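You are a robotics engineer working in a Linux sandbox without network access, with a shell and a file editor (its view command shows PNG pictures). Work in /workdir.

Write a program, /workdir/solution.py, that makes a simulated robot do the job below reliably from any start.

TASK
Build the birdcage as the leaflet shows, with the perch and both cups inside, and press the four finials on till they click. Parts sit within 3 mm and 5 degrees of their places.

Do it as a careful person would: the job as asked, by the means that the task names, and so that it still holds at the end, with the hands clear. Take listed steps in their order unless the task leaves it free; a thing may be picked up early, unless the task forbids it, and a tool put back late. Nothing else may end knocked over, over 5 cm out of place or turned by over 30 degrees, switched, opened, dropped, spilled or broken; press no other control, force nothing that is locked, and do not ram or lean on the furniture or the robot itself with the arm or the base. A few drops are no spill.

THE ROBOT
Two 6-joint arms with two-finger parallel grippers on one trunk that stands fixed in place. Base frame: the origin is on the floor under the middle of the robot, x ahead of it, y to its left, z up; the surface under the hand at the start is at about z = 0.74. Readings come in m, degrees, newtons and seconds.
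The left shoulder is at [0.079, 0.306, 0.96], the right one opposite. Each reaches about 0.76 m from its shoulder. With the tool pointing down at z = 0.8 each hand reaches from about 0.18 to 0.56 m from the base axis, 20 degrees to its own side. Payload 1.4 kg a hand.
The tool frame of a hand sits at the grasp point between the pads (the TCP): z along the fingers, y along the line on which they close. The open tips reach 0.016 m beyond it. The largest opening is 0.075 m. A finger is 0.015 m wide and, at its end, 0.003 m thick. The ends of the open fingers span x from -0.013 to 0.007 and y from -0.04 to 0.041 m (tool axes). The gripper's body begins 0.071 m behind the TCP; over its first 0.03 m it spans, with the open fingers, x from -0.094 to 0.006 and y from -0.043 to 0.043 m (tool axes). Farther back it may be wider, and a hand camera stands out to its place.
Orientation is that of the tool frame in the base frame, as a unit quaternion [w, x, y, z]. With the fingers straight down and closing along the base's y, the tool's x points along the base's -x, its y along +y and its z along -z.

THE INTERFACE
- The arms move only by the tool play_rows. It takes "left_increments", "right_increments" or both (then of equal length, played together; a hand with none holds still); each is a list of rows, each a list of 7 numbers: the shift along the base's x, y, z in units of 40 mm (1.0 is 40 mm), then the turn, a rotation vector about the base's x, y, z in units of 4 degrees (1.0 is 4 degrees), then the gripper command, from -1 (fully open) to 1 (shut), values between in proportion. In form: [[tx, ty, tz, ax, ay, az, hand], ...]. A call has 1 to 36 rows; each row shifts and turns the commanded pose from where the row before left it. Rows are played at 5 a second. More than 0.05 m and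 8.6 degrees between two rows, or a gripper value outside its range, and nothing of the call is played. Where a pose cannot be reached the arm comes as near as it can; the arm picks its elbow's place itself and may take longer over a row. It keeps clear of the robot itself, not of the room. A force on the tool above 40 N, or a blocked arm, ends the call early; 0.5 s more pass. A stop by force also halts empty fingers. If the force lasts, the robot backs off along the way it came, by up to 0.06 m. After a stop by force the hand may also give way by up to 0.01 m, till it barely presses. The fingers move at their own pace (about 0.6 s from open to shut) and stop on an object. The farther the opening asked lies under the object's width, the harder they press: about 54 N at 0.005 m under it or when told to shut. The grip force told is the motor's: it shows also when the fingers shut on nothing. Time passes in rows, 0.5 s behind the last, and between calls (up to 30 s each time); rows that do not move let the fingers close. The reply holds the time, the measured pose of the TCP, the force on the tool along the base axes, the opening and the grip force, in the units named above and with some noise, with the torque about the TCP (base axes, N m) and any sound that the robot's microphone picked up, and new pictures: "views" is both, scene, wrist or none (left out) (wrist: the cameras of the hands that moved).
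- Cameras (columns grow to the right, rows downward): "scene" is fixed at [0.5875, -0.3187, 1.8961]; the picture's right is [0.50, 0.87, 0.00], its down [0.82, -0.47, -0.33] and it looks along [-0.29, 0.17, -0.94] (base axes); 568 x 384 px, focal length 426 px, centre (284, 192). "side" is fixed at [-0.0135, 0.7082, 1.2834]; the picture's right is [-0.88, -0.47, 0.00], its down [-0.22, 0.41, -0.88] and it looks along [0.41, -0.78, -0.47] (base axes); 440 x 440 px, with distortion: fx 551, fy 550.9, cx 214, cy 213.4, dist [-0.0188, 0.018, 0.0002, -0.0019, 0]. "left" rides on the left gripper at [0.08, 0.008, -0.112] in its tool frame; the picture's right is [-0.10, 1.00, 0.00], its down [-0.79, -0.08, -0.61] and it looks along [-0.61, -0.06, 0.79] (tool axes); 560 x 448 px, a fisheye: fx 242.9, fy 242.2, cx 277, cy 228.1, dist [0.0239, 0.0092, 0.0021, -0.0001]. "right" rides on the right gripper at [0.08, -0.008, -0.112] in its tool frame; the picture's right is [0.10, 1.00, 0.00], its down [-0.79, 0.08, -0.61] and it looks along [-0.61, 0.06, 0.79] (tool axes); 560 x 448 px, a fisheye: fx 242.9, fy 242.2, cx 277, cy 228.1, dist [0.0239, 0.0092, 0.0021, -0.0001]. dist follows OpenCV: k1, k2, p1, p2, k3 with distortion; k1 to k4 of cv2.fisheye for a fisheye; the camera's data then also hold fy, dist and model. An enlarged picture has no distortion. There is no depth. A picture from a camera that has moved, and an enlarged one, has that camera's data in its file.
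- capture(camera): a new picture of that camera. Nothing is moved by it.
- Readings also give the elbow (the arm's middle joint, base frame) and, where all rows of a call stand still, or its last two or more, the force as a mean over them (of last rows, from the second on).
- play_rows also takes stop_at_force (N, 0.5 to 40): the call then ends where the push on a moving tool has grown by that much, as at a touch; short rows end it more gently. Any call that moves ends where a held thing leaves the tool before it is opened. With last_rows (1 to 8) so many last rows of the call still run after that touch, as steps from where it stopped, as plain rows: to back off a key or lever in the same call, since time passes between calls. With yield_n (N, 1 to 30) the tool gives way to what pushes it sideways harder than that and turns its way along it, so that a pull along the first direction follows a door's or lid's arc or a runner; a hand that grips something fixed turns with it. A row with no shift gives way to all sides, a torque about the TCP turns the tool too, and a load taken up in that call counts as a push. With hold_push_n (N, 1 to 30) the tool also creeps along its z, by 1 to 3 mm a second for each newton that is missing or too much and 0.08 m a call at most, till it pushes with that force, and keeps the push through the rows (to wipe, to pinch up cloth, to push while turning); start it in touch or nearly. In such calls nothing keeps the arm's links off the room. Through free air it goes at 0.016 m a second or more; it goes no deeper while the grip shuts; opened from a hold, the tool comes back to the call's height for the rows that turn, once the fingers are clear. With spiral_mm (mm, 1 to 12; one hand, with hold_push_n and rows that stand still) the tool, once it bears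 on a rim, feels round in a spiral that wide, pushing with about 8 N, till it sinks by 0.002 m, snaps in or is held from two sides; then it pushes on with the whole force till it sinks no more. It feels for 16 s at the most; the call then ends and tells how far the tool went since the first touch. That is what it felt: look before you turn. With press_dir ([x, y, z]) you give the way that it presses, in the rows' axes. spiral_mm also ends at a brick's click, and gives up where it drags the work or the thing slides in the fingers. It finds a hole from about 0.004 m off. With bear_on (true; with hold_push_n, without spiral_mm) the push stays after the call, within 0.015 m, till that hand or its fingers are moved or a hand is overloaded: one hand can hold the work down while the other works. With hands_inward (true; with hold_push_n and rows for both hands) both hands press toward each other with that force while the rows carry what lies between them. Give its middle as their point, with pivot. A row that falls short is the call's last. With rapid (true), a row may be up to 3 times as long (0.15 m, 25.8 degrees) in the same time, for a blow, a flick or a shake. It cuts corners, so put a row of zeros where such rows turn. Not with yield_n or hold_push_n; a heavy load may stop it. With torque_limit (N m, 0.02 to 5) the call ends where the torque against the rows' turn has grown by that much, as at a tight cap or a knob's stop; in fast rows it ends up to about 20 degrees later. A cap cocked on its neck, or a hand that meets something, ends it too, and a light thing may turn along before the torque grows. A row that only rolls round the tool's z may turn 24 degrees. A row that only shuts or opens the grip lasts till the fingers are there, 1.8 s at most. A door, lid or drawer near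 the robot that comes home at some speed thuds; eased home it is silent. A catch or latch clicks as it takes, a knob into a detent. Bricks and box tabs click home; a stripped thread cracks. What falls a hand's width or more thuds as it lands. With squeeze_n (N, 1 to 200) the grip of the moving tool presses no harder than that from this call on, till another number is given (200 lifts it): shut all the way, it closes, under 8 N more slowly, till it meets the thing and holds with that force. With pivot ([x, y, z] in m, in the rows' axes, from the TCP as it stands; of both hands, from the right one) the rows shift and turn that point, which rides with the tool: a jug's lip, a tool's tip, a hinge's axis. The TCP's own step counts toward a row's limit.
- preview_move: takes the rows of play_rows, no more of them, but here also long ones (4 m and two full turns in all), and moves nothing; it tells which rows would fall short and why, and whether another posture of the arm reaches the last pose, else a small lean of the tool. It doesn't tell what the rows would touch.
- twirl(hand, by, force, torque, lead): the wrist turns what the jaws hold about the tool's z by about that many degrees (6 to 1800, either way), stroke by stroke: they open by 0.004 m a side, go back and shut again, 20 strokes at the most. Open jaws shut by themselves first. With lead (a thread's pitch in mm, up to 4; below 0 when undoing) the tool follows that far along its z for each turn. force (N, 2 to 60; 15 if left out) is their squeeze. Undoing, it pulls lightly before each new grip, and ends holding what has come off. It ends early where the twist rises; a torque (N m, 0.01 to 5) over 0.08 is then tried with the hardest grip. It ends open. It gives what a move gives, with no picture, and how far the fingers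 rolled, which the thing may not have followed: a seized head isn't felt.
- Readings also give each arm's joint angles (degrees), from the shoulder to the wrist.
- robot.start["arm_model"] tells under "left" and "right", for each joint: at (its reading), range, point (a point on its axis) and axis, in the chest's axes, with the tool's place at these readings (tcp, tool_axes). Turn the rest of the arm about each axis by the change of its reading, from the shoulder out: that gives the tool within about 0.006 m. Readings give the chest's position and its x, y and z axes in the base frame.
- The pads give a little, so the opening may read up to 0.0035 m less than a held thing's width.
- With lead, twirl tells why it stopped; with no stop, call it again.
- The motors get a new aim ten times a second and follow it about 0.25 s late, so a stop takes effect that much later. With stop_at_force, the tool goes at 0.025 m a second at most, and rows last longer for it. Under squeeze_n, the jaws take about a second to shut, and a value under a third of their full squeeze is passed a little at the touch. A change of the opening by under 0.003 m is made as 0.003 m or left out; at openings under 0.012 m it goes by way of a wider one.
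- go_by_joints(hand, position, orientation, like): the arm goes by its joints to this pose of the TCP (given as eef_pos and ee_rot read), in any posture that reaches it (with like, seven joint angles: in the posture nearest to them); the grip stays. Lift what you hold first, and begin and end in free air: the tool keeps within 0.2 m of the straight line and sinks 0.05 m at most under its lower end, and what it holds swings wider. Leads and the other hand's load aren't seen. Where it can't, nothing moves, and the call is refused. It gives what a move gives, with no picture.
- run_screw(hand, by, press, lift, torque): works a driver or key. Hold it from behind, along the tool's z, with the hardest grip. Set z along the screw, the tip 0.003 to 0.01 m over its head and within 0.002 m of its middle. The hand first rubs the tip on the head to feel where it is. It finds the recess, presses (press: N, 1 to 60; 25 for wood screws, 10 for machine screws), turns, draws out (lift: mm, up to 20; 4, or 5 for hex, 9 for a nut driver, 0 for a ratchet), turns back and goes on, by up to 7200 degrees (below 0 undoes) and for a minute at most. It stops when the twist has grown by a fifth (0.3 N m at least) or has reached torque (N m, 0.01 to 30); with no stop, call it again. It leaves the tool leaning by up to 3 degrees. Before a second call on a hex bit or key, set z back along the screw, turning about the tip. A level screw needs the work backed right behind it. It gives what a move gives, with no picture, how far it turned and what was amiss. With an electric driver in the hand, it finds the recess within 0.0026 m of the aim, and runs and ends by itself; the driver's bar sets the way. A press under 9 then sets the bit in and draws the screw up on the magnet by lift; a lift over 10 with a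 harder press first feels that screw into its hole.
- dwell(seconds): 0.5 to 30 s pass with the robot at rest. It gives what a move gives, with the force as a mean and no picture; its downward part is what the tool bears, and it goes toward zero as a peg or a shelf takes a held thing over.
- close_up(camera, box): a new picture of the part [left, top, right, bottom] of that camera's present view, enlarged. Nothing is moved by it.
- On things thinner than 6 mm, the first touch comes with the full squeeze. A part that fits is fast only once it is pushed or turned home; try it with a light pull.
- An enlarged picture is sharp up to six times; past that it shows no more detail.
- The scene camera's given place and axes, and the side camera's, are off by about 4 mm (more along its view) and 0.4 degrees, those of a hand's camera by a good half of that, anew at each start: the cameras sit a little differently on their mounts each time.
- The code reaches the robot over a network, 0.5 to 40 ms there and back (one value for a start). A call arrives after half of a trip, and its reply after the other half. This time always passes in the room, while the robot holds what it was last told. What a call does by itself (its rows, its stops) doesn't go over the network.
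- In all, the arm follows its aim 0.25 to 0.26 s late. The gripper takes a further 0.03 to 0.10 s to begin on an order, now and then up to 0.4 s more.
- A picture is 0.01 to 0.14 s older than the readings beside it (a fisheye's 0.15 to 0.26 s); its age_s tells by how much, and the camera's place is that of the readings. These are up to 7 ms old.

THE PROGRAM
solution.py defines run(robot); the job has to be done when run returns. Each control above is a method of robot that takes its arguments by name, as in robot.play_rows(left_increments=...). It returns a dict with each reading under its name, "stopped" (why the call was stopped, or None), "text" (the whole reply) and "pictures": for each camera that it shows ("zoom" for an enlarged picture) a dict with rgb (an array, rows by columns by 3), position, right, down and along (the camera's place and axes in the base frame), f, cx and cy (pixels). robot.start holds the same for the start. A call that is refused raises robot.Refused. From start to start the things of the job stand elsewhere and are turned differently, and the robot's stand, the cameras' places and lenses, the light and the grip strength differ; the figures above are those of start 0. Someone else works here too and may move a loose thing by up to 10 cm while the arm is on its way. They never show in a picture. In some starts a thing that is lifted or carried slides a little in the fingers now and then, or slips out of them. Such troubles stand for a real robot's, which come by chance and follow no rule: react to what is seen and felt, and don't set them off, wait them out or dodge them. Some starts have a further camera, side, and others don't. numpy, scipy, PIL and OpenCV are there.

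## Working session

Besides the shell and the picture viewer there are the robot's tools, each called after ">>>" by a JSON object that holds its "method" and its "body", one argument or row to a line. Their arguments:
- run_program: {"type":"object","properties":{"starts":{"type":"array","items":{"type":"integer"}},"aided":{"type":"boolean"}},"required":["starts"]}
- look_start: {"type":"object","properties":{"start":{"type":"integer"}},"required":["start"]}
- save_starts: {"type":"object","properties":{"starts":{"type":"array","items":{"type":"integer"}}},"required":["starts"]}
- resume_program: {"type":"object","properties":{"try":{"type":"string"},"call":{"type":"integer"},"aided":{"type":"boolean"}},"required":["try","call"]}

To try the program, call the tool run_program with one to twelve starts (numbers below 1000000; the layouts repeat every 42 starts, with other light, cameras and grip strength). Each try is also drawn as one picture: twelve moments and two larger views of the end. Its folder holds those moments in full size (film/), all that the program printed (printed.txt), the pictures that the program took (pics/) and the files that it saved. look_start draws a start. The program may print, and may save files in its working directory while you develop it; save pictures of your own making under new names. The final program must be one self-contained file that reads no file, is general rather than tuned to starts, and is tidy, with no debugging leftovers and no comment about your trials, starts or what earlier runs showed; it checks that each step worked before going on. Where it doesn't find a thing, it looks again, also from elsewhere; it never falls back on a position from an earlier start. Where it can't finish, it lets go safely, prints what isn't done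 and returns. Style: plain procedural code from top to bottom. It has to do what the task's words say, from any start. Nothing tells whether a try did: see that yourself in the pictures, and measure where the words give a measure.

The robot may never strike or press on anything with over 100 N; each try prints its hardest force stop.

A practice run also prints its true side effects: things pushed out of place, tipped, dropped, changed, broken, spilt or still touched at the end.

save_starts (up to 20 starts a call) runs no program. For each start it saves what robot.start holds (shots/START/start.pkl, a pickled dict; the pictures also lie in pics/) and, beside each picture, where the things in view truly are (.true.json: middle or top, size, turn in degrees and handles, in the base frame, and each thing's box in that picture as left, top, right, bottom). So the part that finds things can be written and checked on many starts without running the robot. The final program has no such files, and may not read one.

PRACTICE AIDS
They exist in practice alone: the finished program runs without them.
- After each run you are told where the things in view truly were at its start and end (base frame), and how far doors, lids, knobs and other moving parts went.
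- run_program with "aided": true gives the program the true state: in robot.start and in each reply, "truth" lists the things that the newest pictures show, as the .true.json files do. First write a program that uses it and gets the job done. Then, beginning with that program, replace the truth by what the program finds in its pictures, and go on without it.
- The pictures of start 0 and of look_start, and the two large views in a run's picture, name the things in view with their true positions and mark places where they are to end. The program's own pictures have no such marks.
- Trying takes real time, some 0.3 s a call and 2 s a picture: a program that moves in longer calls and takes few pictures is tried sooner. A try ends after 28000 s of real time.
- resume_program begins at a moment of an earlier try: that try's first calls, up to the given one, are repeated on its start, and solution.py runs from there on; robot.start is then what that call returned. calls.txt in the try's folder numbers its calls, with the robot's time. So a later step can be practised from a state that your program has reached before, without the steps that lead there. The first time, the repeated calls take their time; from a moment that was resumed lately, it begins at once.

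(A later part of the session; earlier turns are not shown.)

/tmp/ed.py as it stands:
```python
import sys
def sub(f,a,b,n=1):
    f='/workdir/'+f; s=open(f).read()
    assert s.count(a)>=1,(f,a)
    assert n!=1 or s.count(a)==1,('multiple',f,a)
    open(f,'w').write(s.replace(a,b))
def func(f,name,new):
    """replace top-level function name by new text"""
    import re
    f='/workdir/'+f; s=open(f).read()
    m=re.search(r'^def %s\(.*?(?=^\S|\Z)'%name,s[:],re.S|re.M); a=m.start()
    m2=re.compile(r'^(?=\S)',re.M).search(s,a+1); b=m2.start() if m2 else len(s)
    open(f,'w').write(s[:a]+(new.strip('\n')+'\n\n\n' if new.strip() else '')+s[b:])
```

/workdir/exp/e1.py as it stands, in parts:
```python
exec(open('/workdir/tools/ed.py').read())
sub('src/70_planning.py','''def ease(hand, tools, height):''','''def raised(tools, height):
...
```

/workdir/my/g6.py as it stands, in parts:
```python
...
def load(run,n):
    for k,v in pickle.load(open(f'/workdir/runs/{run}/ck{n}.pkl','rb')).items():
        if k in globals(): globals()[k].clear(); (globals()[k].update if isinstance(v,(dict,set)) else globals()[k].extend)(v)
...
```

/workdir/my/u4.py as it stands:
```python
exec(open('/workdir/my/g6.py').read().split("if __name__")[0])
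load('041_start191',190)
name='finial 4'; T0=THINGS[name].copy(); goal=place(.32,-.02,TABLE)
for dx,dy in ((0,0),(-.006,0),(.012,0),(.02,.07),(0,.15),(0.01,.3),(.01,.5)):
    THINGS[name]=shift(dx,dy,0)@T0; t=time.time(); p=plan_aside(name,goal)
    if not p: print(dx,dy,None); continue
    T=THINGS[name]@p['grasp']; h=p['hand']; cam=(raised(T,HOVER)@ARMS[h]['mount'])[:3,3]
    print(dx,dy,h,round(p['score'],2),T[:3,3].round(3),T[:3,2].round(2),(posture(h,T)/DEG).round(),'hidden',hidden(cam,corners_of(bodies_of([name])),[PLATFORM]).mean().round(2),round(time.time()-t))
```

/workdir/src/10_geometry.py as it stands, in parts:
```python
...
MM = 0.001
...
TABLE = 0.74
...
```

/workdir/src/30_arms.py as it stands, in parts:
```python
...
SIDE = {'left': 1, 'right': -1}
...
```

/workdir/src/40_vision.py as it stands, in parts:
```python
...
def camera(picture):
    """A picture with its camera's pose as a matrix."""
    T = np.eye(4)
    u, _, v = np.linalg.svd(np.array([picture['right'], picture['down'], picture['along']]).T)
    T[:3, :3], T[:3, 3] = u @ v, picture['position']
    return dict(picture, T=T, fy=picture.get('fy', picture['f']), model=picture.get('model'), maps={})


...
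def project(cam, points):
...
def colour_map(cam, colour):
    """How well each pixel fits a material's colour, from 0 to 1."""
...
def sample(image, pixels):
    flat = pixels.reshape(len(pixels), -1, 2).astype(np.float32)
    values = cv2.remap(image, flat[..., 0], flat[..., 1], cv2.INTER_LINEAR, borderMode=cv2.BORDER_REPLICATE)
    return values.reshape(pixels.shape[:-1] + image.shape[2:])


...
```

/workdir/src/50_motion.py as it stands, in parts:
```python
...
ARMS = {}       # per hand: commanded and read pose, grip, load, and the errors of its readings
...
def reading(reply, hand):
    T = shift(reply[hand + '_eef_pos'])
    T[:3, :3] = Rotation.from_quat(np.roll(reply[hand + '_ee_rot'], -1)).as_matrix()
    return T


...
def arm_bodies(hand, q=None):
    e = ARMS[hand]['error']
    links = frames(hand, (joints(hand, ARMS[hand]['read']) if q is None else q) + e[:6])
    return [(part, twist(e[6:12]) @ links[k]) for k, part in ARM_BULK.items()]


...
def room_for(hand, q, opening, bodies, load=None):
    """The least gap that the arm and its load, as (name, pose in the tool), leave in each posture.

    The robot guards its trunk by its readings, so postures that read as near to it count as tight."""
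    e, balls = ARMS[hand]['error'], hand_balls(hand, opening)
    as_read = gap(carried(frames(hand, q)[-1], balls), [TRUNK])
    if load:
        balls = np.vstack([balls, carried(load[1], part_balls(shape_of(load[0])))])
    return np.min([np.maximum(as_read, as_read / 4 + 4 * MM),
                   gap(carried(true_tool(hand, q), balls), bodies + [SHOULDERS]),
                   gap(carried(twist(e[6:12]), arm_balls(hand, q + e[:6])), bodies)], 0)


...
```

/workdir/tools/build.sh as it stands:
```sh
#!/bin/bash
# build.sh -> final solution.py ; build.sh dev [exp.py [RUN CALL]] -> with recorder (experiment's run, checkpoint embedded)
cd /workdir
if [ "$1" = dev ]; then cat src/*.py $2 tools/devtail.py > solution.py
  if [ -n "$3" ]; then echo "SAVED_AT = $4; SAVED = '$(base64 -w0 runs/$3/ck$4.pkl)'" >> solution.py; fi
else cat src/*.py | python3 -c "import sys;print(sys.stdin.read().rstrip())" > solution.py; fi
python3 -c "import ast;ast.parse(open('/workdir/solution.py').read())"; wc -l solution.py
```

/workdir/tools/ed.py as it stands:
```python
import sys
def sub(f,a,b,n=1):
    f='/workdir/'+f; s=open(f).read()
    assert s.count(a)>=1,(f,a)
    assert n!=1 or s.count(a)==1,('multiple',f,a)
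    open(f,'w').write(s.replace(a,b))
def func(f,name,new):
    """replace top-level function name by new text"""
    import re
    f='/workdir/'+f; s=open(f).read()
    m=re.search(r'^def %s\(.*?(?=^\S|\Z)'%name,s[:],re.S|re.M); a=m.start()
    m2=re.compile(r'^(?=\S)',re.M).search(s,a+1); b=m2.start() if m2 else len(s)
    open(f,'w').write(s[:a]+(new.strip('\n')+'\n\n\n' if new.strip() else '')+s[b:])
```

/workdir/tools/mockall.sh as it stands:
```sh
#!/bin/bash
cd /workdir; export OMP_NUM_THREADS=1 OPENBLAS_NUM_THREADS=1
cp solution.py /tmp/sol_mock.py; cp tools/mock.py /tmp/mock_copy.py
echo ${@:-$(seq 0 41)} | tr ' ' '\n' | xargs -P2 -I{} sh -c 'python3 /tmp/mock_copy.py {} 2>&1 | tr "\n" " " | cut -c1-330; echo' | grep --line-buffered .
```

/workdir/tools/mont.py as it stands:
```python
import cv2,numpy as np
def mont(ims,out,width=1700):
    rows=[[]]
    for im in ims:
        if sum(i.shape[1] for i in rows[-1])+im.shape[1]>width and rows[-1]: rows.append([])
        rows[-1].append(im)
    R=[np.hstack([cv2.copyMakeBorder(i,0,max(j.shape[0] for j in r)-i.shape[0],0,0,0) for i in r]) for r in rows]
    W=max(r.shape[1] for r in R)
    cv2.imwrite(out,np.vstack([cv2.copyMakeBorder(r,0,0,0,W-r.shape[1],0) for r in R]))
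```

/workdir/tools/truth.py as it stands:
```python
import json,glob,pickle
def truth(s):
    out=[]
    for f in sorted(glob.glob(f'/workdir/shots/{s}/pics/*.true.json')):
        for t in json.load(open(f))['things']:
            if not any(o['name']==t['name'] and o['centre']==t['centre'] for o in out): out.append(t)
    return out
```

```bash
cd /workdir; cut -c1-240 runs/042_start191/guard.txt | sed -n '1,14p'; grep -v "examine" runs/042_start191/dev.txt | cut -c1-170 | head -24; grep -n "floor" runs/041_start191/dev.txt | head -20 | cut -c1-150
```

```text
-0.366 -37.5 0.16 every row is in reach
-0.366 -37.5 0.15 every row is in reach
-0.366 -37.5 0.14 right hand would fall short: row 1 (row 1: joint 4 at its end (1 is at the shoulder); short by 0.01 m and 8.0 degrees; another posture of the arm reaches the last pose)
-0.366 -37.5 0.13 right hand would fall short: row 1, 3 (row 1: joint 4 at its end (1 is at the shoulder); short by 0.007 m and 6.0 degrees; no clear posture reaches the last pose from here; it does with the tool turned by [-8.0, 11.0, 6.0]
-0.366 -37.5 0.12 right hand would fall short: row 3 (row 3: the arm would meet the robot's body; short by 0.026 m and 0.0 degrees; no clear posture reaches the last pose from here; it does with the tool turned by [0.0, 15.0, 0.0] degrees a
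-0.366 -37.5 0.11 right hand would fall short: row 3 (row 3: the arm would meet the robot's body; short by 0.045 m and 0.0 degrees; no clear posture reaches the last pose from here; it does with the tool turned by [-17.0, 21.0, 13.0] degree
-0.366 -25 0.16 every row is in reach
-0.366 -25 0.15 every row is in reach
-0.366 -25 0.14 right hand would fall short: row 3 (row 3: the arm would meet the robot's body; short by 0.01 m and 0.0 degrees; no clear posture reaches the last pose from here; it does with the tool turned by [-10.0, 11.0, 4.0] degrees ab
-0.366 -25 0.13 right hand would fall short: row 3 (row 3: the arm would meet the robot's body; short by 0.026 m and 0.0 degrees; no clear posture reaches the last pose from here; it does with the tool turned by [-19.0, 21.0, 9.0] degrees a
-0.366 -25 0.12 right hand would fall short: row 3 (row 3: the arm would meet the robot's body; short by 0.04 m and 0.0 degrees; no clear posture reaches the last pose from here; it does with the tool turned by [0.0, 30.0, 0.0] degrees abou
-0.366 -25 0.11 right hand would fall short: row 2, 3 (row 2: the arm would meet the robot's body; short by 0.008 m and 0.0 degrees; no clear posture reaches the last pose from here)
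-0.2 -37.5 0.16 every row is in reach
-0.2 -37.5 0.15 every row is in reach
   0.0 #191 !! preview_move None ['every row is in reach']
   0.0 #192 !! preview_move None ['every row is in reach']
   0.0 #193 !! preview_move None ['right hand would fall short: row 1 (row 1: joint 4 at its end (1 is at the shoulder); short by 0.01 m and 8.0 degrees; another posture 
   0.0 #194 !! preview_move None ['right hand would fall short: row 1, 3 (row 1: joint 4 at its end (1 is at the shoulder); short by 0.007 m and 6.0 degrees; no clear pos
   0.0 #195 !! preview_move None ["right hand would fall short: row 3 (row 3: the arm would meet the robot's body; short by 0.026 m and 0.0 degrees; no clear posture reac
   0.0 #196 !! preview_move None ["right hand would fall short: row 3 (row 3: the arm would meet the robot's body; short by 0.045 m and 0.0 degrees; no clear posture reac
   0.0 #197 !! preview_move None ['every row is in reach']
   0.0 #198 !! preview_move None ['every row is in reach']
   0.0 #199 !! preview_move None ["right hand would fall short: row 3 (row 3: the arm would meet the robot's body; short by 0.01 m and 0.0 degrees; no clear posture reach
   0.0 #200 !! preview_move None ["right hand would fall short: row 3 (row 3: the arm would meet the robot's body; short by 0.026 m and 0.0 degrees; no clear posture reac
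   0.0 #201 !! preview_move None ["right hand would fall short: row 3 (row 3: the arm would meet the robot's body; short by 0.04 m and 0.0 degrees; no clear posture reach
   0.0 #202 !! preview_move None ["right hand would fall short: row 2, 3 (row 2: the arm would meet the robot's body; short by 0.008 m and 0.0 degrees; no clear posture r
   0.0 #203 !! preview_move None ['every row is in reach']
   0.0 #204 !! preview_move None ['every row is in reach']
   0.0 #205 !! preview_move None ['right hand would fall short: row 1 (row 1: joint 4 at its end (1 is at the shoulder); short by 0.01 m and 9.0 degrees; another posture 
   0.0 #206 !! preview_move None ['right hand would fall short: row 1, 3 (row 1: joint 4 at its end (1 is at the shoulder); short by 0.008 m and 8.0 degrees; no clear pos
   0.0 #207 !! preview_move None ['right hand would fall short: row 1, 3 (row 1: joint 4 at its end (1 is at the shoulder); short by 0.004 m and 4.0 degrees; no clear pos
   0.0 #208 !! preview_move None ["right hand would fall short: row 3 (row 3: the arm would meet the robot's body; short by 0.045 m and 0.0 degrees; no clear posture reac
   0.0 #209 !! preview_move None ['every row is in reach']
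   0.0 #210 !! preview_move None ['every row is in reach']
   0.0 #211 !! preview_move None ["right hand would fall short: row 3 (row 3: the arm would meet the robot's body; short by 0.01 m and 0.0 degrees; no clear posture reach
   0.0 #212 !! preview_move None ["right hand would fall short: row 3 (row 3: the arm would meet the robot's body; short by 0.026 m and 0.0 degrees; no clear posture reac
   0.0 #213 !! preview_move None ["right hand would fall short: row 3 (row 3: the arm would meet the robot's body; short by 0.04 m and 0.0 degrees; no clear posture reach
   0.0 #214 !! preview_move None ["right hand would fall short: row 2, 3 (row 2: the arm would meet the robot's body; short by 0.008 m and 0.0 degrees; no clear posture r
7:   7.0 #4   fit 7 examine<spot ['floor'] x1 share 0.39 n 534 [  5.6  -9.6 -28.2] [0.  0.  0.8]
8:   7.0 #4   fit 8 examine<spot ['floor'] x1 share 0.39 n 534 [  5.6  -9.6 -28.2] [0.  0.  0.8]
9:   7.0 #5   fit 9 examine<spot ['floor'] x1 share 0.74 n 604 [ 0.5 -1.8 -3.2] [ 0.   0.  -3.3]
10:   7.0 #5   fit 10 examine<spot ['floor'] x1 share 0.91 n 604 [ 0.5 -1.7 -3.2] [ 0.   0.  -3.3]
44:   7.0 #14 floor [ 0.3742 -0.1713  0.74  ] -87.3
54:  34.8 #16   fit 44 locate<calibrate ['floor'] x1 share 0.97 n 550 [12.9 -0.7  0.6] [-2.2 -0.5  0.3]
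56:  44.3 #20   fit 46 locate<calibrate ['floor'] x1 share 0.92 n 400 [ 0.5 -4.8  5.3] [-0.1  0.1 -0.1]
57:  57.6 #25   fit 47 locate<calibrate ['floor'] x1 share 0.77 n 612 [ 2.3 -0.  -0.4] [-1.8  2.2 -0.5]
60:  77.0 #33   fit 50 locate<calibrate ['floor'] x1 share 0.87 n 534 [-3.1 -0.2  3.9] [-0.3  0.2 -0.1]
275: 355.2 #225 TAKE floor right 4.00 [ 24.  29. 119.  24.  -5.  21.]>[ 46.  37. 105.  32.   5. -45.] to [320. -20. 740.]/0
276: 362.6 #227   fit 211 locate<glance ['floor'] x1 share 0.98 n 442 [ 4.5 14.2 -1.1] [ 0.  -0.3 -3.4]
277: 364.3 #229   fit 212 locate<glance ['floor'] x1 share 0.96 n 421 [-0.7  0.2  0.7] [ 0.1  0.  -0. ]
280: 371.2 #234 PATH floor 0.03 3 0.2s rows 23
281: 377.5 #238   fit 213 seen<see_load ['floor'] x1 share 0.87 n 397 [-0.3 -1.1 -1.3] [-3.5  0.5  0.1]
282: 381.6 #241 LETGO floor [-1.4 -2.3  0.8] [-0.1  0.6 -0.2] [1.1 1.3 5.8]
283: 386.0 #245   fit 214 locate<glance ['floor'] x1 share 0.79 n 441 [-3.  -1.7  1.9] [ 0.3  0.5 -0.2]
292: 415.8 #261   fit 217 locate<see_cage ['floor'] x1 share 0.93 n 301 [-4.  -3.4  0.2] [-0.   0.2 -0.1]
297: 425.1 #271   fit 221 locate<see_cage ['floor'] x1 share 0.88 n 306 [ 0.2  0.9 -0.4] [-0.   0.1  0.2]
298: 425.1 #273   fit 222 locate<see_cage ['floor'] x2 share 0.88 n 320 [0.  0.1 0. ] [-0.   0.  -0.1]
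303: 428.2 #276   fit 226 locate<see_cage ['floor'] x2 share 0.87 n 326 [ 1.   0.6 -0.1] [0.  0.  0.2]
```

```bash
cd /workdir; python3 - <<'EOF'
exec(open('/workdir/tools/ed.py').read())
sub('src/50_motion.py',"as_read / 4 + 4 * MM","as_read / 2 + 4.5 * MM")
EOF
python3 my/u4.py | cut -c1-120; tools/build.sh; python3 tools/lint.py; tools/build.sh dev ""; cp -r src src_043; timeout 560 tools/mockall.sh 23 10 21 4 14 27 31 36
```

```text
0 0 right -0.3 [ 0.144 -0.365  0.758] [-0.61 -0.   -0.79] [-13.  42. 131.  45. -11. -11.] hidden 0.35 2
-0.006 0 None
0.012 0 right 1.3 [ 0.156 -0.365  0.758] [-0.57 -0.   -0.82] [-13.  40. 130.  45. -10. -12.] hidden 0.15 2
0.02 0.07 right 1.49 [ 0.164 -0.295  0.758] [-0.52 -0.   -0.85] [  4.  37. 133.  43.  -1.   2.] hidden 0.08 2
0 0.15 right -0.25 [ 0.144 -0.215  0.758] [-0.61 -0.   -0.79] [ 22.  43. 129.  46.  11.  17.] hidden 0.35 2
0.01 0.3 right 0.8 [ 0.154 -0.065  0.758] [-0.54 -0.   -0.84] [ 47.  47. 109.  50.  21.  41.] hidden 0.21 3
0.01 0.5 None
2354 solution.py
unused top: ['run']
grip_of shadows {'lift'}
triple blanks 0 ends ' PLACED))\n    withdraw(robot)\n'
2499 solution.py
start 10: clock 863.0999999999967 calls 781 cpu 75 takes 21 [320.  20. 740.]/0 
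start 23: clock 979.099999999995 calls 871 cpu 87 takes 25 [320.  -0. 740.]/0 
start 21: clock 902.199999999996 calls 815 cpu 94 takes 22 [300.  80. 740.]/-90 
start 4: clock 912.7999999999963 calls 839 cpu 140 takes 24 [ 320. -100.  740.]/0 post 2:2.4 
start 14: clock 885.0999999999965 calls 795 cpu 138 takes 21 [ 320. -100.  740.]/0 post 2:2.4 
start 27: clock 1021.3999999999955 calls 899 cpu 90 takes 26 [300. 100. 740.]/-90 finial 1:-1.3 
start 31: clock 922.0999999999959 calls 823 cpu 80 takes 23 [320.  20. 740.]/180 
start 36: clock 886.2999999999968 calls 800 cpu 73 takes 22 [320.  20. 740.]/0 
```

```bash
cd /workdir; cat tools/ends.py; python3 - <<'EOF'
import cv2,numpy as np
ims=[cv2.imread(f'/workdir/runs/041_start{s}/film.png')[400:600,960:1280] for s in (142,143,150)]
cv2.imwrite('/workdir/my/ends.png',np.hstack([cv2.resize(i,None,fx=2,fy=2,interpolation=cv2.INTER_CUBIC) for i in ims]))
EOF
```

```text
import sys,glob
from PIL import Image
ims=[Image.open(sorted(glob.glob(f'/workdir/runs/{r}/film/*.png'))[-1]).convert('RGB') for r in sys.argv[1:]]
w,h=ims[0].size
out=Image.new('RGB',(w*2,h*((len(ims)+1)//2)))
for k,im in enumerate(ims): out.paste(im,(k%2*w,k//2*h))
out.save('/workdir/my/ends.png'); print(out.size)
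```

View /workdir/my/ends.png

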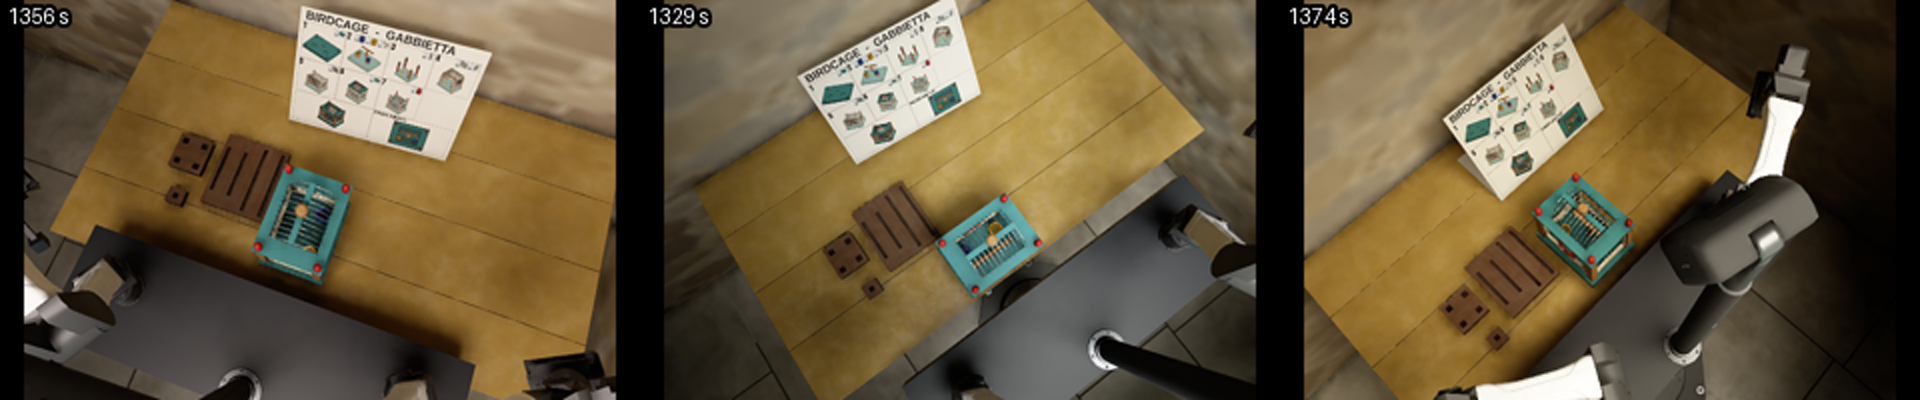

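```bash
cd /workdir; cat > my/u5.py <<'EOF'
exec(open('/workdir/tools/dev.py').read())
for s in (40,13,15,2,28,0,6,33,36,26,3,16,24,17):
    st=pickle.load(open(f'shots/{s}/start.pkl','rb'))
    for hand in SIDE:
        T = reading(st, hand); ARMS[hand]={'read':T,'error':np.zeros(24),'load':None}
    cam=dict(camera(st['pictures']['scene']),screens=arm_bodies('left')+arm_bodies('right'))
    tt={t['name']:t for t in truth(s)}
    xs=np.arange(0.05,0.3,0.002); out=[]
    for y in (-.55,-.5,-.45,-.1,.1,.45):
        v=sample(colour_map(cam,'yellow')+colour_map(cam,'wood'),project(cam,np.c_[xs,xs*0+y,xs*0+TABLE])[None])[0]
        out.append(round(float(xs[np.argmax(np.convolve(v>.6,np.ones(6),'valid')>5)]),3))
    print(s,tt['door panel']['centre'][:2],out)
EOF
python3 my/u5.py; grep -h "TAKE finial\|TAKE .* cup" runs/0{39,41,30,29}_*/dev.txt | grep -E "to \[ ?2[2-5][0-9]\. +-?[0-9]+\. +74" | wc -l
```

```text
40 [0.505, 0.121] [0.05, 0.05, 0.05, 0.124, 0.124, 0.122]
13 [0.405, 0.071] [0.05, 0.05, 0.198, 0.13, 0.132, 0.124]
15 [0.505, 0.221] [0.28, 0.05, 0.118, 0.05, 0.12, 0.12]
2 [0.505, 0.171] [0.228, 0.244, 0.128, 0.128, 0.126, 0.124]
28 [0.505, 0.071] [0.05, 0.05, 0.05, 0.126, 0.128, 0.222]
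0 [0.405, 0.071] [0.05, 0.05, 0.05, 0.188, 0.148, 0.124]
6 [0.405, 0.221] [0.18, 0.158, 0.166, 0.18, 0.05, 0.268]
33 [0.405, 0.071] [0.05, 0.05, 0.108, 0.18, 0.254, 0.116]
36 [0.405, 0.171] [0.05, 0.05, 0.122, 0.196, 0.186, 0.142]
26 [0.405, 0.171] [0.128, 0.158, 0.144, 0.164, 0.138, 0.126]
3 [0.505, 0.021] [0.05, 0.05, 0.05, 0.05, 0.05, 0.236]
16 [0.405, 0.121] [0.098, 0.108, 0.106, 0.13, 0.132, 0.116]
24 [0.405, 0.071] [0.05, 0.05, 0.05, 0.05, 0.05, 0.132]
17 [0.505, 0.171] [0.05, 0.12, 0.104, 0.166, 0.168, 0.168]
22
```

>>> {"method": "run_program", "body": {
  "starts": [152,153,157,162]
}}

```text
start 152: the program ran to its end; ended at 1493 s after 1066 calls; force stops 0; side effects: none; picture: runs/043_start152/film.png
truly, at the start (base frame, m): cage floor middle [0.421, 0.035, 0.752], turned 177.0 degrees; grooved post middle [0.387, 0.421, 0.829], turned -90.0 degrees; grooved post middle [0.443, 0.421, 0.829], turned -90.0 degrees; grooved post middle [0.387, 0.369, 0.829], turned -90.0 degrees; grooved post middle [0.443, 0.369, 0.829], turned -90.0 degrees; perch middle [0.3, 0.385, 0.787], turned -90.0 degrees; seed cup middle [0.282, -0.195, 0.756], turned 55.0 degrees; water cup middle [0.535, -0.123, 0.756], turned -38.0 degrees; short panel middle [0.405, 0.309, 0.81], turned 0.0 degrees; short panel middle [0.405, 0.263, 0.81], turned 0.0 degrees; long plain panel middle [0.405, 0.217, 0.81], turned 0.0 degrees; door panel middle [0.405, 0.171, 0.81], turned 0.0 degrees; cage roof middle [0.527, -0.468, 0.78], turned -5.0 degrees; finial middle [0.288, -0.129, 0.749], turned -89.0 degrees; finial middle [0.524, -0.276, 0.749], turned -168.0 degrees; finial middle [0.438, -0.185, 0.749], turned -122.0 degrees
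truly, at the end (base frame, m): cage floor middle [0.312, 0.039, 0.752], turned -180.0 degrees; grooved post middle [0.402, 0.105, 0.831], turned -180.0 degrees; grooved post middle [0.402, -0.025, 0.831], turned 90.0 degrees; grooved post middle [0.222, -0.026, 0.831], turned 0.0 degrees; grooved post middle [0.222, 0.104, 0.831], turned -90.0 degrees; perch middle [0.312, 0.021, 0.789], turned -180.0 degrees; seed cup middle [0.362, 0.068, 0.772], turned 11.0 degrees; water cup middle [0.261, 0.068, 0.772], turned 98.0 degrees; short panel middle [0.402, 0.041, 0.828], turned -90.0 degrees; short panel middle [0.222, 0.04, 0.828], turned -90.0 degrees; long plain panel middle [0.313, -0.025, 0.828], turned 0.0 degrees; door panel middle [0.312, 0.105, 0.828], turned 0.0 degrees; cage roof middle [0.312, 0.04, 0.935], turned 0.0 degrees; finial middle [0.222, 0.104, 0.915], turned -77.0 degrees; finial middle [0.221, -0.026, 0.915], turned -45.0 degrees; finial middle [0.402, -0.025, 0.915], turned 44.0 degrees
clock 1493.5 calls 1066 cpu 420

start 153: the program ran to its end; ended at 1567 s after 1092 calls; force stops 0; side effects: none; picture: runs/043_start153/film.png
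truly, at the start (base frame, m): cage floor middle [0.437, 0.028, 0.752], turned -19.0 degrees; grooved post middle [0.487, 0.421, 0.829], turned -90.0 degrees; grooved post middle [0.543, 0.421, 0.829], turned -90.0 degrees; grooved post middle [0.487, 0.369, 0.829], turned -90.0 degrees; grooved post middle [0.543, 0.369, 0.829], turned -90.0 degrees; perch middle [0.4, 0.385, 0.787], turned -90.0 degrees; seed cup middle [0.391, -0.188, 0.756], turned -11.0 degrees; water cup middle [0.465, -0.179, 0.756], turned 156.0 degrees; short panel middle [0.505, 0.309, 0.81], turned 0.0 degrees; short panel middle [0.505, 0.263, 0.81], turned 0.0 degrees; long plain panel middle [0.505, 0.217, 0.81], turned 0.0 degrees; door panel middle [0.505, 0.171, 0.81], turned 0.0 degrees; cage roof middle [0.392, -0.417, 0.78], turned 113.0 degrees; finial middle [0.651, 0.008, 0.749], turned -18.0 degrees; finial middle [0.31, -0.206, 0.749], turned -41.0 degrees; finial middle [0.598, 0.065, 0.749], turned 18.0 degrees
truly, at the end (base frame, m): cage floor middle [0.304, 0.105, 0.752], turned -90.0 degrees; grooved post middle [0.369, 0.014, 0.831], turned 90.0 degrees; grooved post middle [0.37, 0.194, 0.831], turned 180.0 degrees; grooved post middle [0.238, 0.015, 0.831], turned 0.0 degrees; grooved post middle [0.24, 0.195, 0.831], turned -90.0 degrees; perch middle [0.322, 0.105, 0.789], turned 89.0 degrees; seed cup middle [0.276, 0.155, 0.772], turned 35.0 degrees; water cup middle [0.276, 0.054, 0.772], turned -48.0 degrees; short panel middle [0.304, 0.014, 0.828], turned 0.0 degrees; short panel middle [0.305, 0.195, 0.828], turned 0.0 degrees; long plain panel middle [0.37, 0.104, 0.828], turned -90.0 degrees; door panel middle [0.239, 0.104, 0.828], turned -90.0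 degrees; cage roof middle [0.304, 0.105, 0.935], turned -90.0 degrees; finial middle [0.37, 0.194, 0.915], turned -149.0 degrees; finial middle [0.238, 0.015, 0.915], turned -45.0 degrees; finial middle [0.24, 0.195, 0.915], turned -80.0 degrees
clock 1567.2 calls 1092 cpu 369

start 157: the program ran to its end; ended at 1478 s after 1028 calls; force stops 0; side effects: none; picture: runs/043_start157/film.png
truly, at the start (base frame, m): cage floor middle [0.282, 0.011, 0.752], turned -65.0 degrees; grooved post middle [0.387, 0.421, 0.829], turned -90.0 degrees; grooved post middle [0.443, 0.421, 0.829], turned -90.0 degrees; grooved post middle [0.387, 0.369, 0.829], turned -90.0 degrees; grooved post middle [0.443, 0.369, 0.829], turned -90.0 degrees; perch middle [0.3, 0.385, 0.787], turned -90.0 degrees; seed cup middle [0.465, 0.113, 0.756], turned 139.0 degrees; water cup middle [0.535, -0.058, 0.756], turned 115.0 degrees; short panel middle [0.405, 0.309, 0.81], turned 0.0 degrees; short panel middle [0.405, 0.263, 0.81], turned 0.0 degrees; long plain panel middle [0.405, 0.217, 0.81], turned 0.0 degrees; door panel middle [0.405, 0.171, 0.81], turned 0.0 degrees; cage roof middle [0.358, -0.45, 0.78], turned -29.0 degrees; finial middle [0.21, -0.171, 0.749], turned -180.0 degrees; finial middle [0.376, -0.268, 0.749], turned 76.0 degrees; finial middle [0.486, -0.197, 0.749], turned 158.0 degrees
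truly, at the end (base frame, m): cage floor middle [0.327, 0.026, 0.752], turned -180.0 degrees; grooved post middle [0.418, 0.092, 0.831], turned -180.0 degrees; grooved post middle [0.418, -0.039, 0.831], turned 90.0 degrees; grooved post middle [0.237, -0.038, 0.831], turned 0.0 degrees; grooved post middle [0.237, 0.092, 0.831], turned -90.0 degrees; perch middle [0.327, 0.009, 0.789], turned -180.0 degrees; seed cup middle [0.377, 0.054, 0.772], turned -102.0 degrees; water cup middle [0.277, 0.054, 0.772], turned -152.0 degrees; short panel middle [0.417, 0.026, 0.828], turned -90.0 degrees; short panel middle [0.237, 0.027, 0.828], turned -90.0 degrees; long plain panel middle [0.328, -0.038, 0.828], turned 0.0 degrees; door panel middle [0.328, 0.091, 0.828], turned 0.0 degrees; cage roof middle [0.328, 0.027, 0.935], turned 0.0 degrees; finial middle [0.418, 0.092, 0.915], turned -88.0 degrees; finial middle [0.418, -0.039, 0.915], turned -161.0 degrees; finial middle [0.237, 0.092, 0.915], turned -150.0 degrees
clock 1477.9 calls 1028 cpu 357

start 162: the program ran to its end; ended at 1339 s after 951 calls; force stops 0; side effects: none; picture: runs/043_start162/film.png
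truly, at the start (base frame, m): cage floor middle [0.321, 0.023, 0.752], turned 81.0 degrees; grooved post middle [0.387, 0.421, 0.829], turned -90.0 degrees; grooved post middle [0.443, 0.421, 0.829], turned -90.0 degrees; grooved post middle [0.387, 0.369, 0.829], turned -90.0 degrees; grooved post middle [0.443, 0.369, 0.829], turned -90.0 degrees; perch middle [0.3, 0.385, 0.787], turned -90.0 degrees; seed cup middle [0.531, -0.037, 0.756], turned 31.0 degrees; water cup middle [0.184, -0.099, 0.756], turned -143.0 degrees; short panel middle [0.405, 0.309, 0.81], turned 0.0 degrees; short panel middle [0.405, 0.263, 0.81], turned 0.0 degrees; long plain panel middle [0.405, 0.217, 0.81], turned 0.0 degrees; door panel middle [0.405, 0.171, 0.81], turned 0.0 degrees; cage roof middle [0.378, -0.423, 0.78], turned -150.0 degrees; finial middle [0.451, -0.057, 0.749], turned 37.0 degrees; finial middle [0.426, -0.153, 0.749], turned -93.0 degrees; finial middle [0.496, -0.174, 0.749], turned -92.0 degrees
truly, at the end (base frame, m): cage floor middle [0.323, 0.01, 0.752], turned -1.0 degrees; grooved post middle [0.413, -0.056, 0.831], turned 89.0 degrees; grooved post middle [0.234, 0.076, 0.831], turned -91.0 degrees; grooved post middle [0.232, -0.054, 0.831], turned -1.0 degrees; grooved post middle [0.414, 0.075, 0.831], turned 180.0 degrees; perch middle [0.323, 0.028, 0.789], turned 179.0 degrees; seed cup middle [0.273, -0.018, 0.772], turned 153.0 degrees; water cup middle [0.372, -0.018, 0.772], turned -143.0 degrees; short panel middle [0.233, 0.011, 0.828], turned -91.0 degrees; short panel middle [0.413, 0.009, 0.828], turned -91.0 degrees; long plain panel middle [0.324, 0.075, 0.828], turned -1.0 degrees; door panel middle [0.323, -0.055, 0.828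], turned 0.0 degrees; cage roof middle [0.323, 0.011, 0.935], turned -1.0 degrees; finial middle [0.415, 0.075, 0.915], turned -91.0 degrees; finial middle [0.413, -0.056, 0.915], turned -79.0 degrees; finial middle [0.232, -0.054, 0.915], turned -47.0 degrees
clock 1338.5 calls 951 cpu 336
```

```bash
cd /workdir; python3 tools/ends.py 043_start152 043_start153 043_start157 043_start162; for r in 041_start142 041_start143 041_start150 043_start152 043_start153 043_start157 043_start162; do echo "== $r clicks $(grep -c 'CLICK True' runs/$r/dev.txt)"; grep -E "TROUBLE|WATCH False|SLID|thud|pop" runs/$r/dev.txt | cut -c1-140 | head -12; done
```

```text
(1280, 800)
== 041_start142 clicks 4
 742.4 #505 SLID long panel [-5.5  0.6  0.5] [0.3 3.  0.2]
1007.2 #680 SLID door panel [-3.  -0.7 -1.6] [-0.3  0.2 -0. ]
1093.4 #736 SLID roof [ 1.1 -3.2 -0.4] [-0.  -0.3 -0.1]
== 041_start143 clicks 4
 974.2 #641 SLID door panel [0.8 7.5 0.7] [ 2.  -0.3 -0.1]
== 041_start150 clicks 4
 940.6 #619 SLID short panel 2 [0.1 1.  2.9] [-0.5 -0.1 -0.1]
1022.4 #675 SLID door panel [-0.1  3.2  0.2] [0.6 0.7 1.6]
== 043_start152 clicks 4
 880.2 #620 SLID short panel 2 [-0.5  4.5  0.9] [1.8 0.6 0.5]
1049.7 #723 SLID roof [ 0.8 -4.4 -0.3] [-0.3  0.1 -0.3]
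1059.7 #731 SLID roof [-5.  -1.7  0.3] [-0.1  3.6 -0.4]
1072.0 #739 SLID roof [-5.8  0.1  0.7] [-0.1  3.5  0.3]
1083.9 #747 SLID roof [-5.9 -0.3  0.3] [-0.1  3.8  0.6]
1096.1 #755 SLID roof [-5.6 -0.   0.6] [-0.1  3.4  0.9]
1107.8 #763 SLID roof [-4.2  0.8  0.3] [-0.   3.3  1.8]
1120.4 #771 SLID roof [-5.   0.   0.3] [0.1 3.2 0.5]
1132.7 #779 SLID roof [-5.9  0.1  0. ] [0.1 3.4 0.2]
1143.9 #787 SLID roof [-5.6  1.1  0. ] [0.1 3.2 0.7]
1154.9 #795 SLID roof [-5.   0.4 -0.1] [0.1 3.5 0.6]
1166.5 #803 SLID roof [-4.9  0.4  0.3] [-0.   3.4  1.1]
== 043_start153 clicks 4
 353.3 #236 TROUBLE the floor slipped out of the fingers
 641.3 #454 !! play_rows stopped in row 9 (left hand): the held thing left the tool; the commanded pose is now the measured one ['heard: thu
 641.3 #454 TROUBLE the post 2 slipped out of the fingers
1272.2 #863 SLID roof [ 1.9 -3.  -1.3] [-0.1 -0.1  0.2]
1435.1 #994 TROUBLE the finial 3 does not lie as it seemed
1452.2 #1000 TROUBLE the finial 3 does not lie as it seemed
== 043_start157 clicks 4
 772.0 #536 SLID long panel [14.1  0.5 -9.1] [ 0.1 -7.4 -0.4]
 776.1 #541 SLID long panel [  8.1   0.3 -21. ] [ 0.3 -2.3  0.3]
 783.7 #548 SLID long panel [23.9 -0.   3.4] [ -0.  -10.9  -0.2]
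 783.7 #548 TROUBLE the long panel does not go in
 789.8 #549 TROUBLE the left arm cannot reach so far
 789.8 #549 TROUBLE the left arm cannot reach so far
1203.3 #805 SLID roof [-0.9 -3.  -0.2] [-1.   0.  -0.1]
== 043_start162 clicks 4
 899.1 #632 SLID short panel 2 [ 0.   0.1 -3.5] [ 0.5 -0.1 -0. ]
1080.4 #736 SLID roof [ 2.3 -2.7 -1.3] [ 0.2 -0.4 -0.3]
```

View /workdir/my/ends.png

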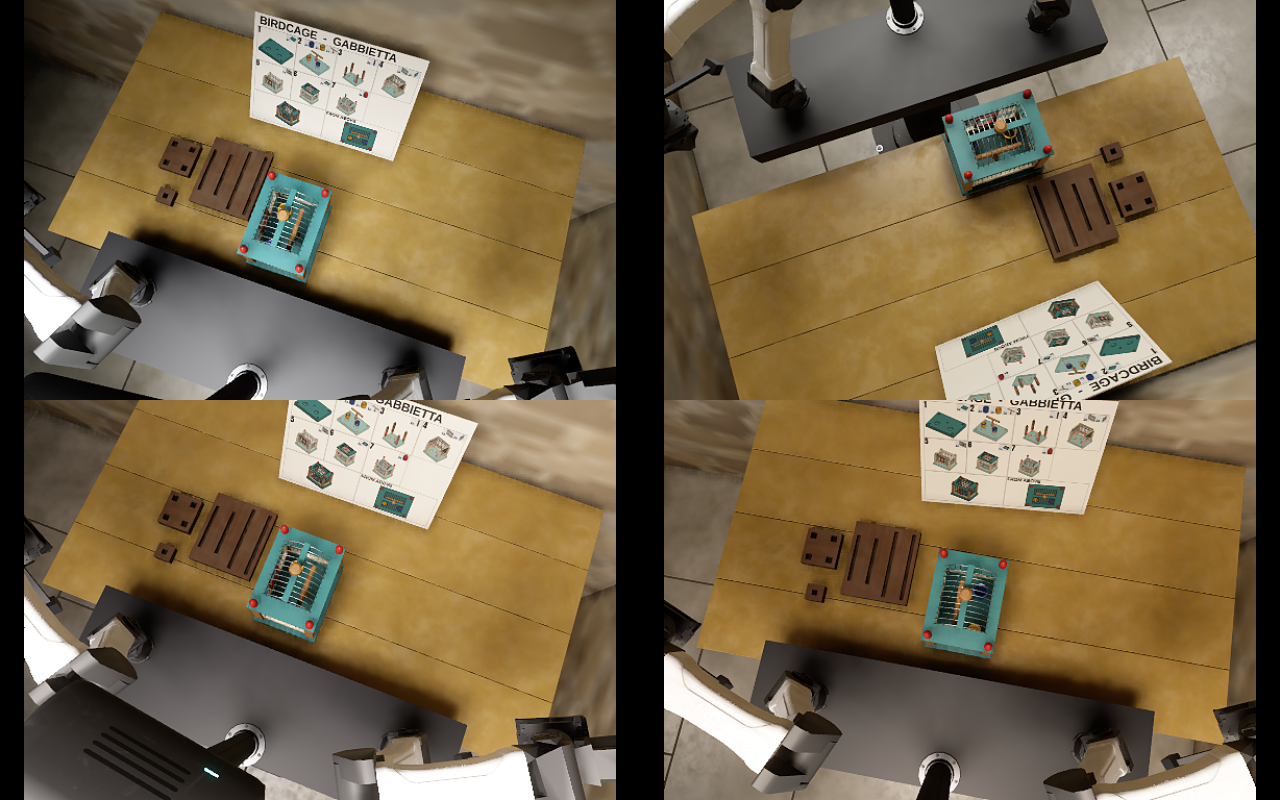

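```bash
cd /workdir; awk '$1>755 && $1<850' runs/043_start157/dev.txt | cut -c1-150 | head -48; echo; awk '$1>1035 && $1<1075' runs/043_start152/dev.txt | cut -c1-150 | head -40
```

```text
 772.0 #534 WATCH True [ -9. -24. 125.  68.  58. -81.] eye [ -84. -304.  240.]
 772.0 #535   fit 284 locate<see_cage ['floor'] x1 share 0.55 n 1527 [-0.6 -4.7 -6.8] [-0.5  0.1  0.2]
 772.0 #535   fit 285 locate<see_cage ['floor'] x1 share 0.55 n 1525 [-0.6 -4.3 -6.9] [-0.4  0.   0.2]
 772.0 #535   fit 286 locate<see_cage ['floor'] x1 share 0.56 n 1520 [-0.6 -4.2 -6.8] [-0.2  0.   0.2]
 772.0 #535   fit 287 locate<see_cage ['floor'] x1 share 0.56 n 1521 [-0.6 -4.1 -6.9] [-0.3  0.   0.2]
 772.0 #536   fit 288 locate<see_cage ['floor'] x1 share 0.73 n 691 [ 1.2 -1.8  0.1] [-0.2 -0.2 -0.1]
 772.0 #536   fit 289 seen<see_load ['long panel'] x2 share 0.43 n 417 [ 7.7  0.8 -9.1] [ 0.3 -2.2 -0.3]
 772.0 #536   fit 290 seen<<genexpr> ['long panel'] x2 share 0.51 n 414 [14.1  0.5 -7.1] [ 0.1 -7.4 -0.4]
 772.0 #536   fit 291 seen<<genexpr> ['long panel'] x2 share 0.40 n 433 [ 5.6  0.7 -0.6] [ 0.1 -0.5 -0.4]
 772.0 #536   fit 292 seen<<genexpr> ['long panel'] x2 share 0.45 n 434 [15.4  0.5  3.5] [ 0.2 -7.1 -0.2]
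 772.0 #536 SLID long panel [14.1  0.5 -9.1] [ 0.1 -7.4 -0.4]
 776.1 #539   fit 293 locate<see_cage ['floor'] x2 share 0.60 n 1863 [ 0.8 -3.5 -0.6] [-0.1  0.  -0.2]
 776.1 #541   fit 294 locate<see_cage ['floor'] x2 share 0.76 n 872 [-0.8  1.3 -0.3] [-0.  -0.  -0.1]
 776.1 #541   fit 295 seen<see_load ['long panel'] x4 share 0.54 n 541 [5.7 0.5 0.4] [ 0.1 -2.   0.7]
 776.1 #541   fit 296 seen<<genexpr> ['long panel'] x4 share 0.53 n 541 [5.7 0.6 2.5] [ 0.1 -2.   0.7]
 776.1 #541   fit 297 seen<<genexpr> ['long panel'] x4 share 0.50 n 553 [6.9 0.1 0.2] [ 0.  -2.4  0.3]
 776.1 #541   fit 298 seen<<genexpr> ['long panel'] x4 share 0.65 n 590 [ 8.1  0.3 -1. ] [ 0.3 -2.3  0.3]
 776.1 #541 SLID long panel [  8.1   0.3 -21. ] [ 0.3 -2.3  0.3]
 776.1 #541   fit 299 miss<g ['post'] x4 share 0.84 n 348 [-0.1  0.2  0.2] [ 0.2  0.1 -0.7]
 776.1 #541 miss [12.72  0.56  0.  ] ['post 1'] [12.8  0.1  1.7] [ 0.4 -3.   0.5] F [-1.3  4.9 -2.9]
 783.7 #546   fit 300 locate<see_cage ['floor'] x2 share 0.56 n 1709 [ 0.1 -0.1 -0.1] [-0.  0. -0.]
 783.7 #546   fit 301 locate<see_cage ['floor'] x2 share 0.56 n 1706 [ 0.3  0.6 -0.6] [-0.1 -0.  -0.1]
 783.7 #546   fit 302 locate<see_cage ['floor'] x2 share 0.57 n 1698 [ 0.5  1.3 -1.1] [-0.3 -0.1 -0.1]
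 783.7 #546   fit 303 locate<see_cage ['floor'] x2 share 0.56 n 1700 [ 0.5  1.1 -1. ] [-0.2 -0.1 -0.1]
 783.7 #548   fit 304 locate<see_cage ['floor'] x2 share 0.73 n 926 [ 0.2 -0.2 -0. ] [-0.1 -0.  -0.1]
 783.7 #548   fit 305 seen<see_load ['long panel'] x4 share 0.33 n 631 [ 7.1 -0.3 -1.1] [-0.3 -1.5 -0.4]
 783.7 #548   fit 306 seen<<genexpr> ['long panel'] x4 share 0.63 n 576 [23.9 -0.   5.4] [ -0.  -10.9  -0.2]
 783.7 #548   fit 307 seen<<genexpr> ['long panel'] x4 share 0.63 n 577 [23.9 -0.  13.3] [  0.  -10.9  -0.2]
 783.7 #548   fit 308 seen<<genexpr> ['long panel'] x4 share 0.37 n 667 [27.8 -0.4  3.7] [-0.1 -9.7 -0.2]
 783.7 #548 SLID long panel [23.9 -0.   3.4] [ -0.  -10.9  -0.2]
 783.7 #548   fit 309 miss<g ['post'] x4 share 0.84 n 350 [-0.   0.2  0.2] [ 0.2  0.1 -0.8]
 783.7 #548 miss [24.98  1.48 -0.  ] ['post 1'] [ 25.1   1.  -20.2] [  0.2 -11.4   0. ] F [ 1.3 -3.3  2.5]
 783.7 #548 TROUBLE the long panel does not go in
 789.8 #549 PATH long panel 0.048 1 0.0s rows 9
 789.8 #549 TROUBLE the left arm cannot reach so far
 789.8 #549 PATH long panel 0.048 1 0.0s rows 9
 789.8 #549 TROUBLE the left arm cannot reach so far
 789.8 #549 PATH long panel 0.03 3 6.5s rows 26
 803.4 #553   fit 310 locate<set_down ['rack'] x1 share 0.83 n 1168 [ 0.9  1.8 -0.4] [ 0.1 -0.   0.2]
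 803.4 #553   fit 311 seen<see_load ['long panel'] x1 share 0.94 n 125 [ 0.8 -0.1 -0.2] [-0.  -0.3  0. ]
 812.0 #561 LETGO long panel [-0.6 -0.1 -0.3] [-0.1 -0.1 -0. ] [-0.1 -0.3  6.4]
 815.6 #565   fit 312 locate<glance ['long panel'] x1 share 0.89 n 162 [-0.2 -1.5  0. ] [ 0.1 -0.  -0. ]
 815.6 #565 CHECKPOINT long panel
 825.1 #568 TAKE long panel left 2.74 [-18.   2. 143.  -9.  11. -14.]>[-62.  23. 106.  25.  37. -55.] to [324. -27. 764.]/0
 828.5 #570   fit 313 locate<glance ['long panel'] x1 share 0.71 n 1092 [-0.5 -1.5  0.3] [ 0.  -0.1 -0.1]
 830.4 #572   fit 314 locate<glance ['long panel'] x1 share 0.90 n 127 [-0.2  2.3  0.3] [ 0.1 -0.   0.1]
 833.2 #574    SHUT 0.0072 [-1.3 -0.2  3.3]
 835.1 #575 held 0.0072 [-0.9 -0.2 -2. ]

1049.7 #721 WATCH True [ -2. -25. 138.  42. -54.  60.] eye [  69. -279.   65.]
1049.7 #722   fit 487 seen<see_load ['roof'] x1 share 0.84 n 253 [0.  0.2 0.1] [-0.   0.1 -0.1]
1049.7 #723   fit 488 locate<see_cage ['floor'] x1 share 0.62 n 2006 [-3.6 -1.   0.3] [-0.1 -0.2  0.1]
1049.7 #723   fit 489 seen<see_load ['roof'] x1 share 0.89 n 171 [ 0.8 -4.4 -0.3] [-0.3  0.1 -0.3]
1049.7 #723 SLID roof [ 0.8 -4.4 -0.3] [-0.3  0.1 -0.3]
1052.9 #726   fit 490 locate<see_cage ['floor'] x2 share 0.58 n 2199 [ 0.2 -0.2 -0.1] [ 0.1  0.  -0.1]
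1052.9 #726   fit 491 locate<see_cage ['floor'] x2 share 0.58 n 2198 [ 0.2 -0.1 -0.1] [ 0.1  0.  -0.1]
1052.9 #726   fit 492 locate<see_cage ['floor'] x2 share 0.58 n 2198 [ 0.2 -0.1 -0.1] [ 0.1  0.  -0.1]
1052.9 #726   fit 493 locate<see_cage ['floor'] x2 share 0.58 n 2198 [ 0.2 -0.1 -0.1] [ 0.1  0.  -0.1]
1052.9 #726   fit 494 seen<see_load ['roof'] x2 share 0.90 n 232 [ 0.9 -1.5  0.1] [-0.3 -0.2  1.4]
1052.9 #726   fit 495 miss<g ['post'] x2 share 0.50 n 110 [-0.1  0.  -0.1] [-0.4  0.   0.3]
1052.9 #726 miss [ 0.76 -7.18  0.  ] ['post 1'] [ 0.8 -6.1  5.9] [-0.7  0.1  1.5] F [ 1.   3.  -0.9]
1059.7 #731   fit 496 locate<see_cage ['floor'] x2 share 0.54 n 1890 [-0.1  0.5  0.1] [-0.  -0.   0.2]
1059.7 #731   fit 497 locate<see_cage ['floor'] x2 share 0.54 n 1891 [-0.1  0.4  0.2] [-0.  -0.   0.2]
1059.7 #731   fit 498 locate<see_cage ['floor'] x2 share 0.54 n 1893 [-0.1  0.3  0.2] [-0.1 -0.   0.2]
1059.7 #731   fit 499 locate<see_cage ['floor'] x2 share 0.54 n 1890 [-0.1  0.4  0.2] [-0.1 -0.   0.2]
1059.7 #731   fit 500 seen<see_load ['roof'] x2 share 0.84 n 300 [-5.  -1.7  0.3] [-0.1  3.6 -0.4]
1059.7 #731 SLID roof [-5.  -1.7  0.3] [-0.1  3.6 -0.4]
1059.7 #731   fit 501 miss<g ['post'] x2 share 0.27 n 40 [-0.1  0.  -0. ] [-0.  -0.3  0.1]
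1059.7 #731 miss [-2.07 -2.08  0.  ] ['post 1'] [-2.1 -2.1  0.3] [-0.9  3.  -0.3] F [1.8 2.3 2.6]
1065.1 #734   fit 502 locate<see_cage ['floor'] x2 share 0.51 n 2181 [ 0.2 -0.3 -0.1] [ 0.   0.  -0.2]
1065.1 #734   fit 503 locate<see_cage ['floor'] x2 share 0.51 n 2181 [ 0.1 -0.3 -0.1] [ 0.   0.1 -0.2]
1065.1 #734   fit 504 locate<see_cage ['floor'] x2 share 0.51 n 2179 [ 0.1 -0.2 -0.2] [ 0.1  0.1 -0.2]
1065.1 #734   fit 505 locate<see_cage ['floor'] x2 share 0.51 n 2182 [ 0.1 -0.2 -0.2] [ 0.   0.1 -0.2]
1065.1 #734   fit 506 seen<see_load ['roof'] x2 share 0.86 n 253 [ 0.   0.5 -0.6] [-0.1  0.   0.5]
1065.1 #734   fit 507 miss<g ['post'] x2 share 0.36 n 86 [-0.   0.1 -0.2] [-0.2  0.   0.1]
1065.1 #734 miss [-5.42 -1.6   0.  ] ['post 1'] [-5.4 -1.   2.6] [-0.5  0.5  1.1] F [ 1.4  2.3 -1.7]
1072.0 #739   fit 508 locate<see_cage ['floor'] x2 share 0.53 n 1897 [0.3 0.2 0.1] [-0.  -0.   0.1]
1072.0 #739   fit 509 locate<see_cage ['floor'] x2 share 0.54 n 1897 [0.3 0.2 0.1] [-0.1 -0.   0.1]
1072.0 #739   fit 510 locate<see_cage ['floor'] x2 share 0.54 n 1896 [ 0.5 -0.1  0.2] [-0.2  0.   0.4]
1072.0 #739   fit 511 locate<see_cage ['floor'] x2 share 0.54 n 1895 [ 0.5 -0.   0.1] [-0.1 -0.   0.4]
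1072.0 #739   fit 512 seen<see_load ['roof'] x2 share 0.85 n 273 [-5.8  0.1  0.7] [-0.1  3.5  0.3]
1072.0 #739 SLID roof [-5.8  0.1  0.7] [-0.1  3.5  0.3]
1072.0 #739   fit 513 miss<g ['post'] x2 share 0.26 n 40 [-0.  0. -0.] [-0.  -0.1  0. ]
1072.0 #739 miss [-1.13 -1.34  0.  ] ['post 1'] [-1.1 -1.3  0.4] [-0.6  3.   0.7] F [0.2 0.  4.3]
```

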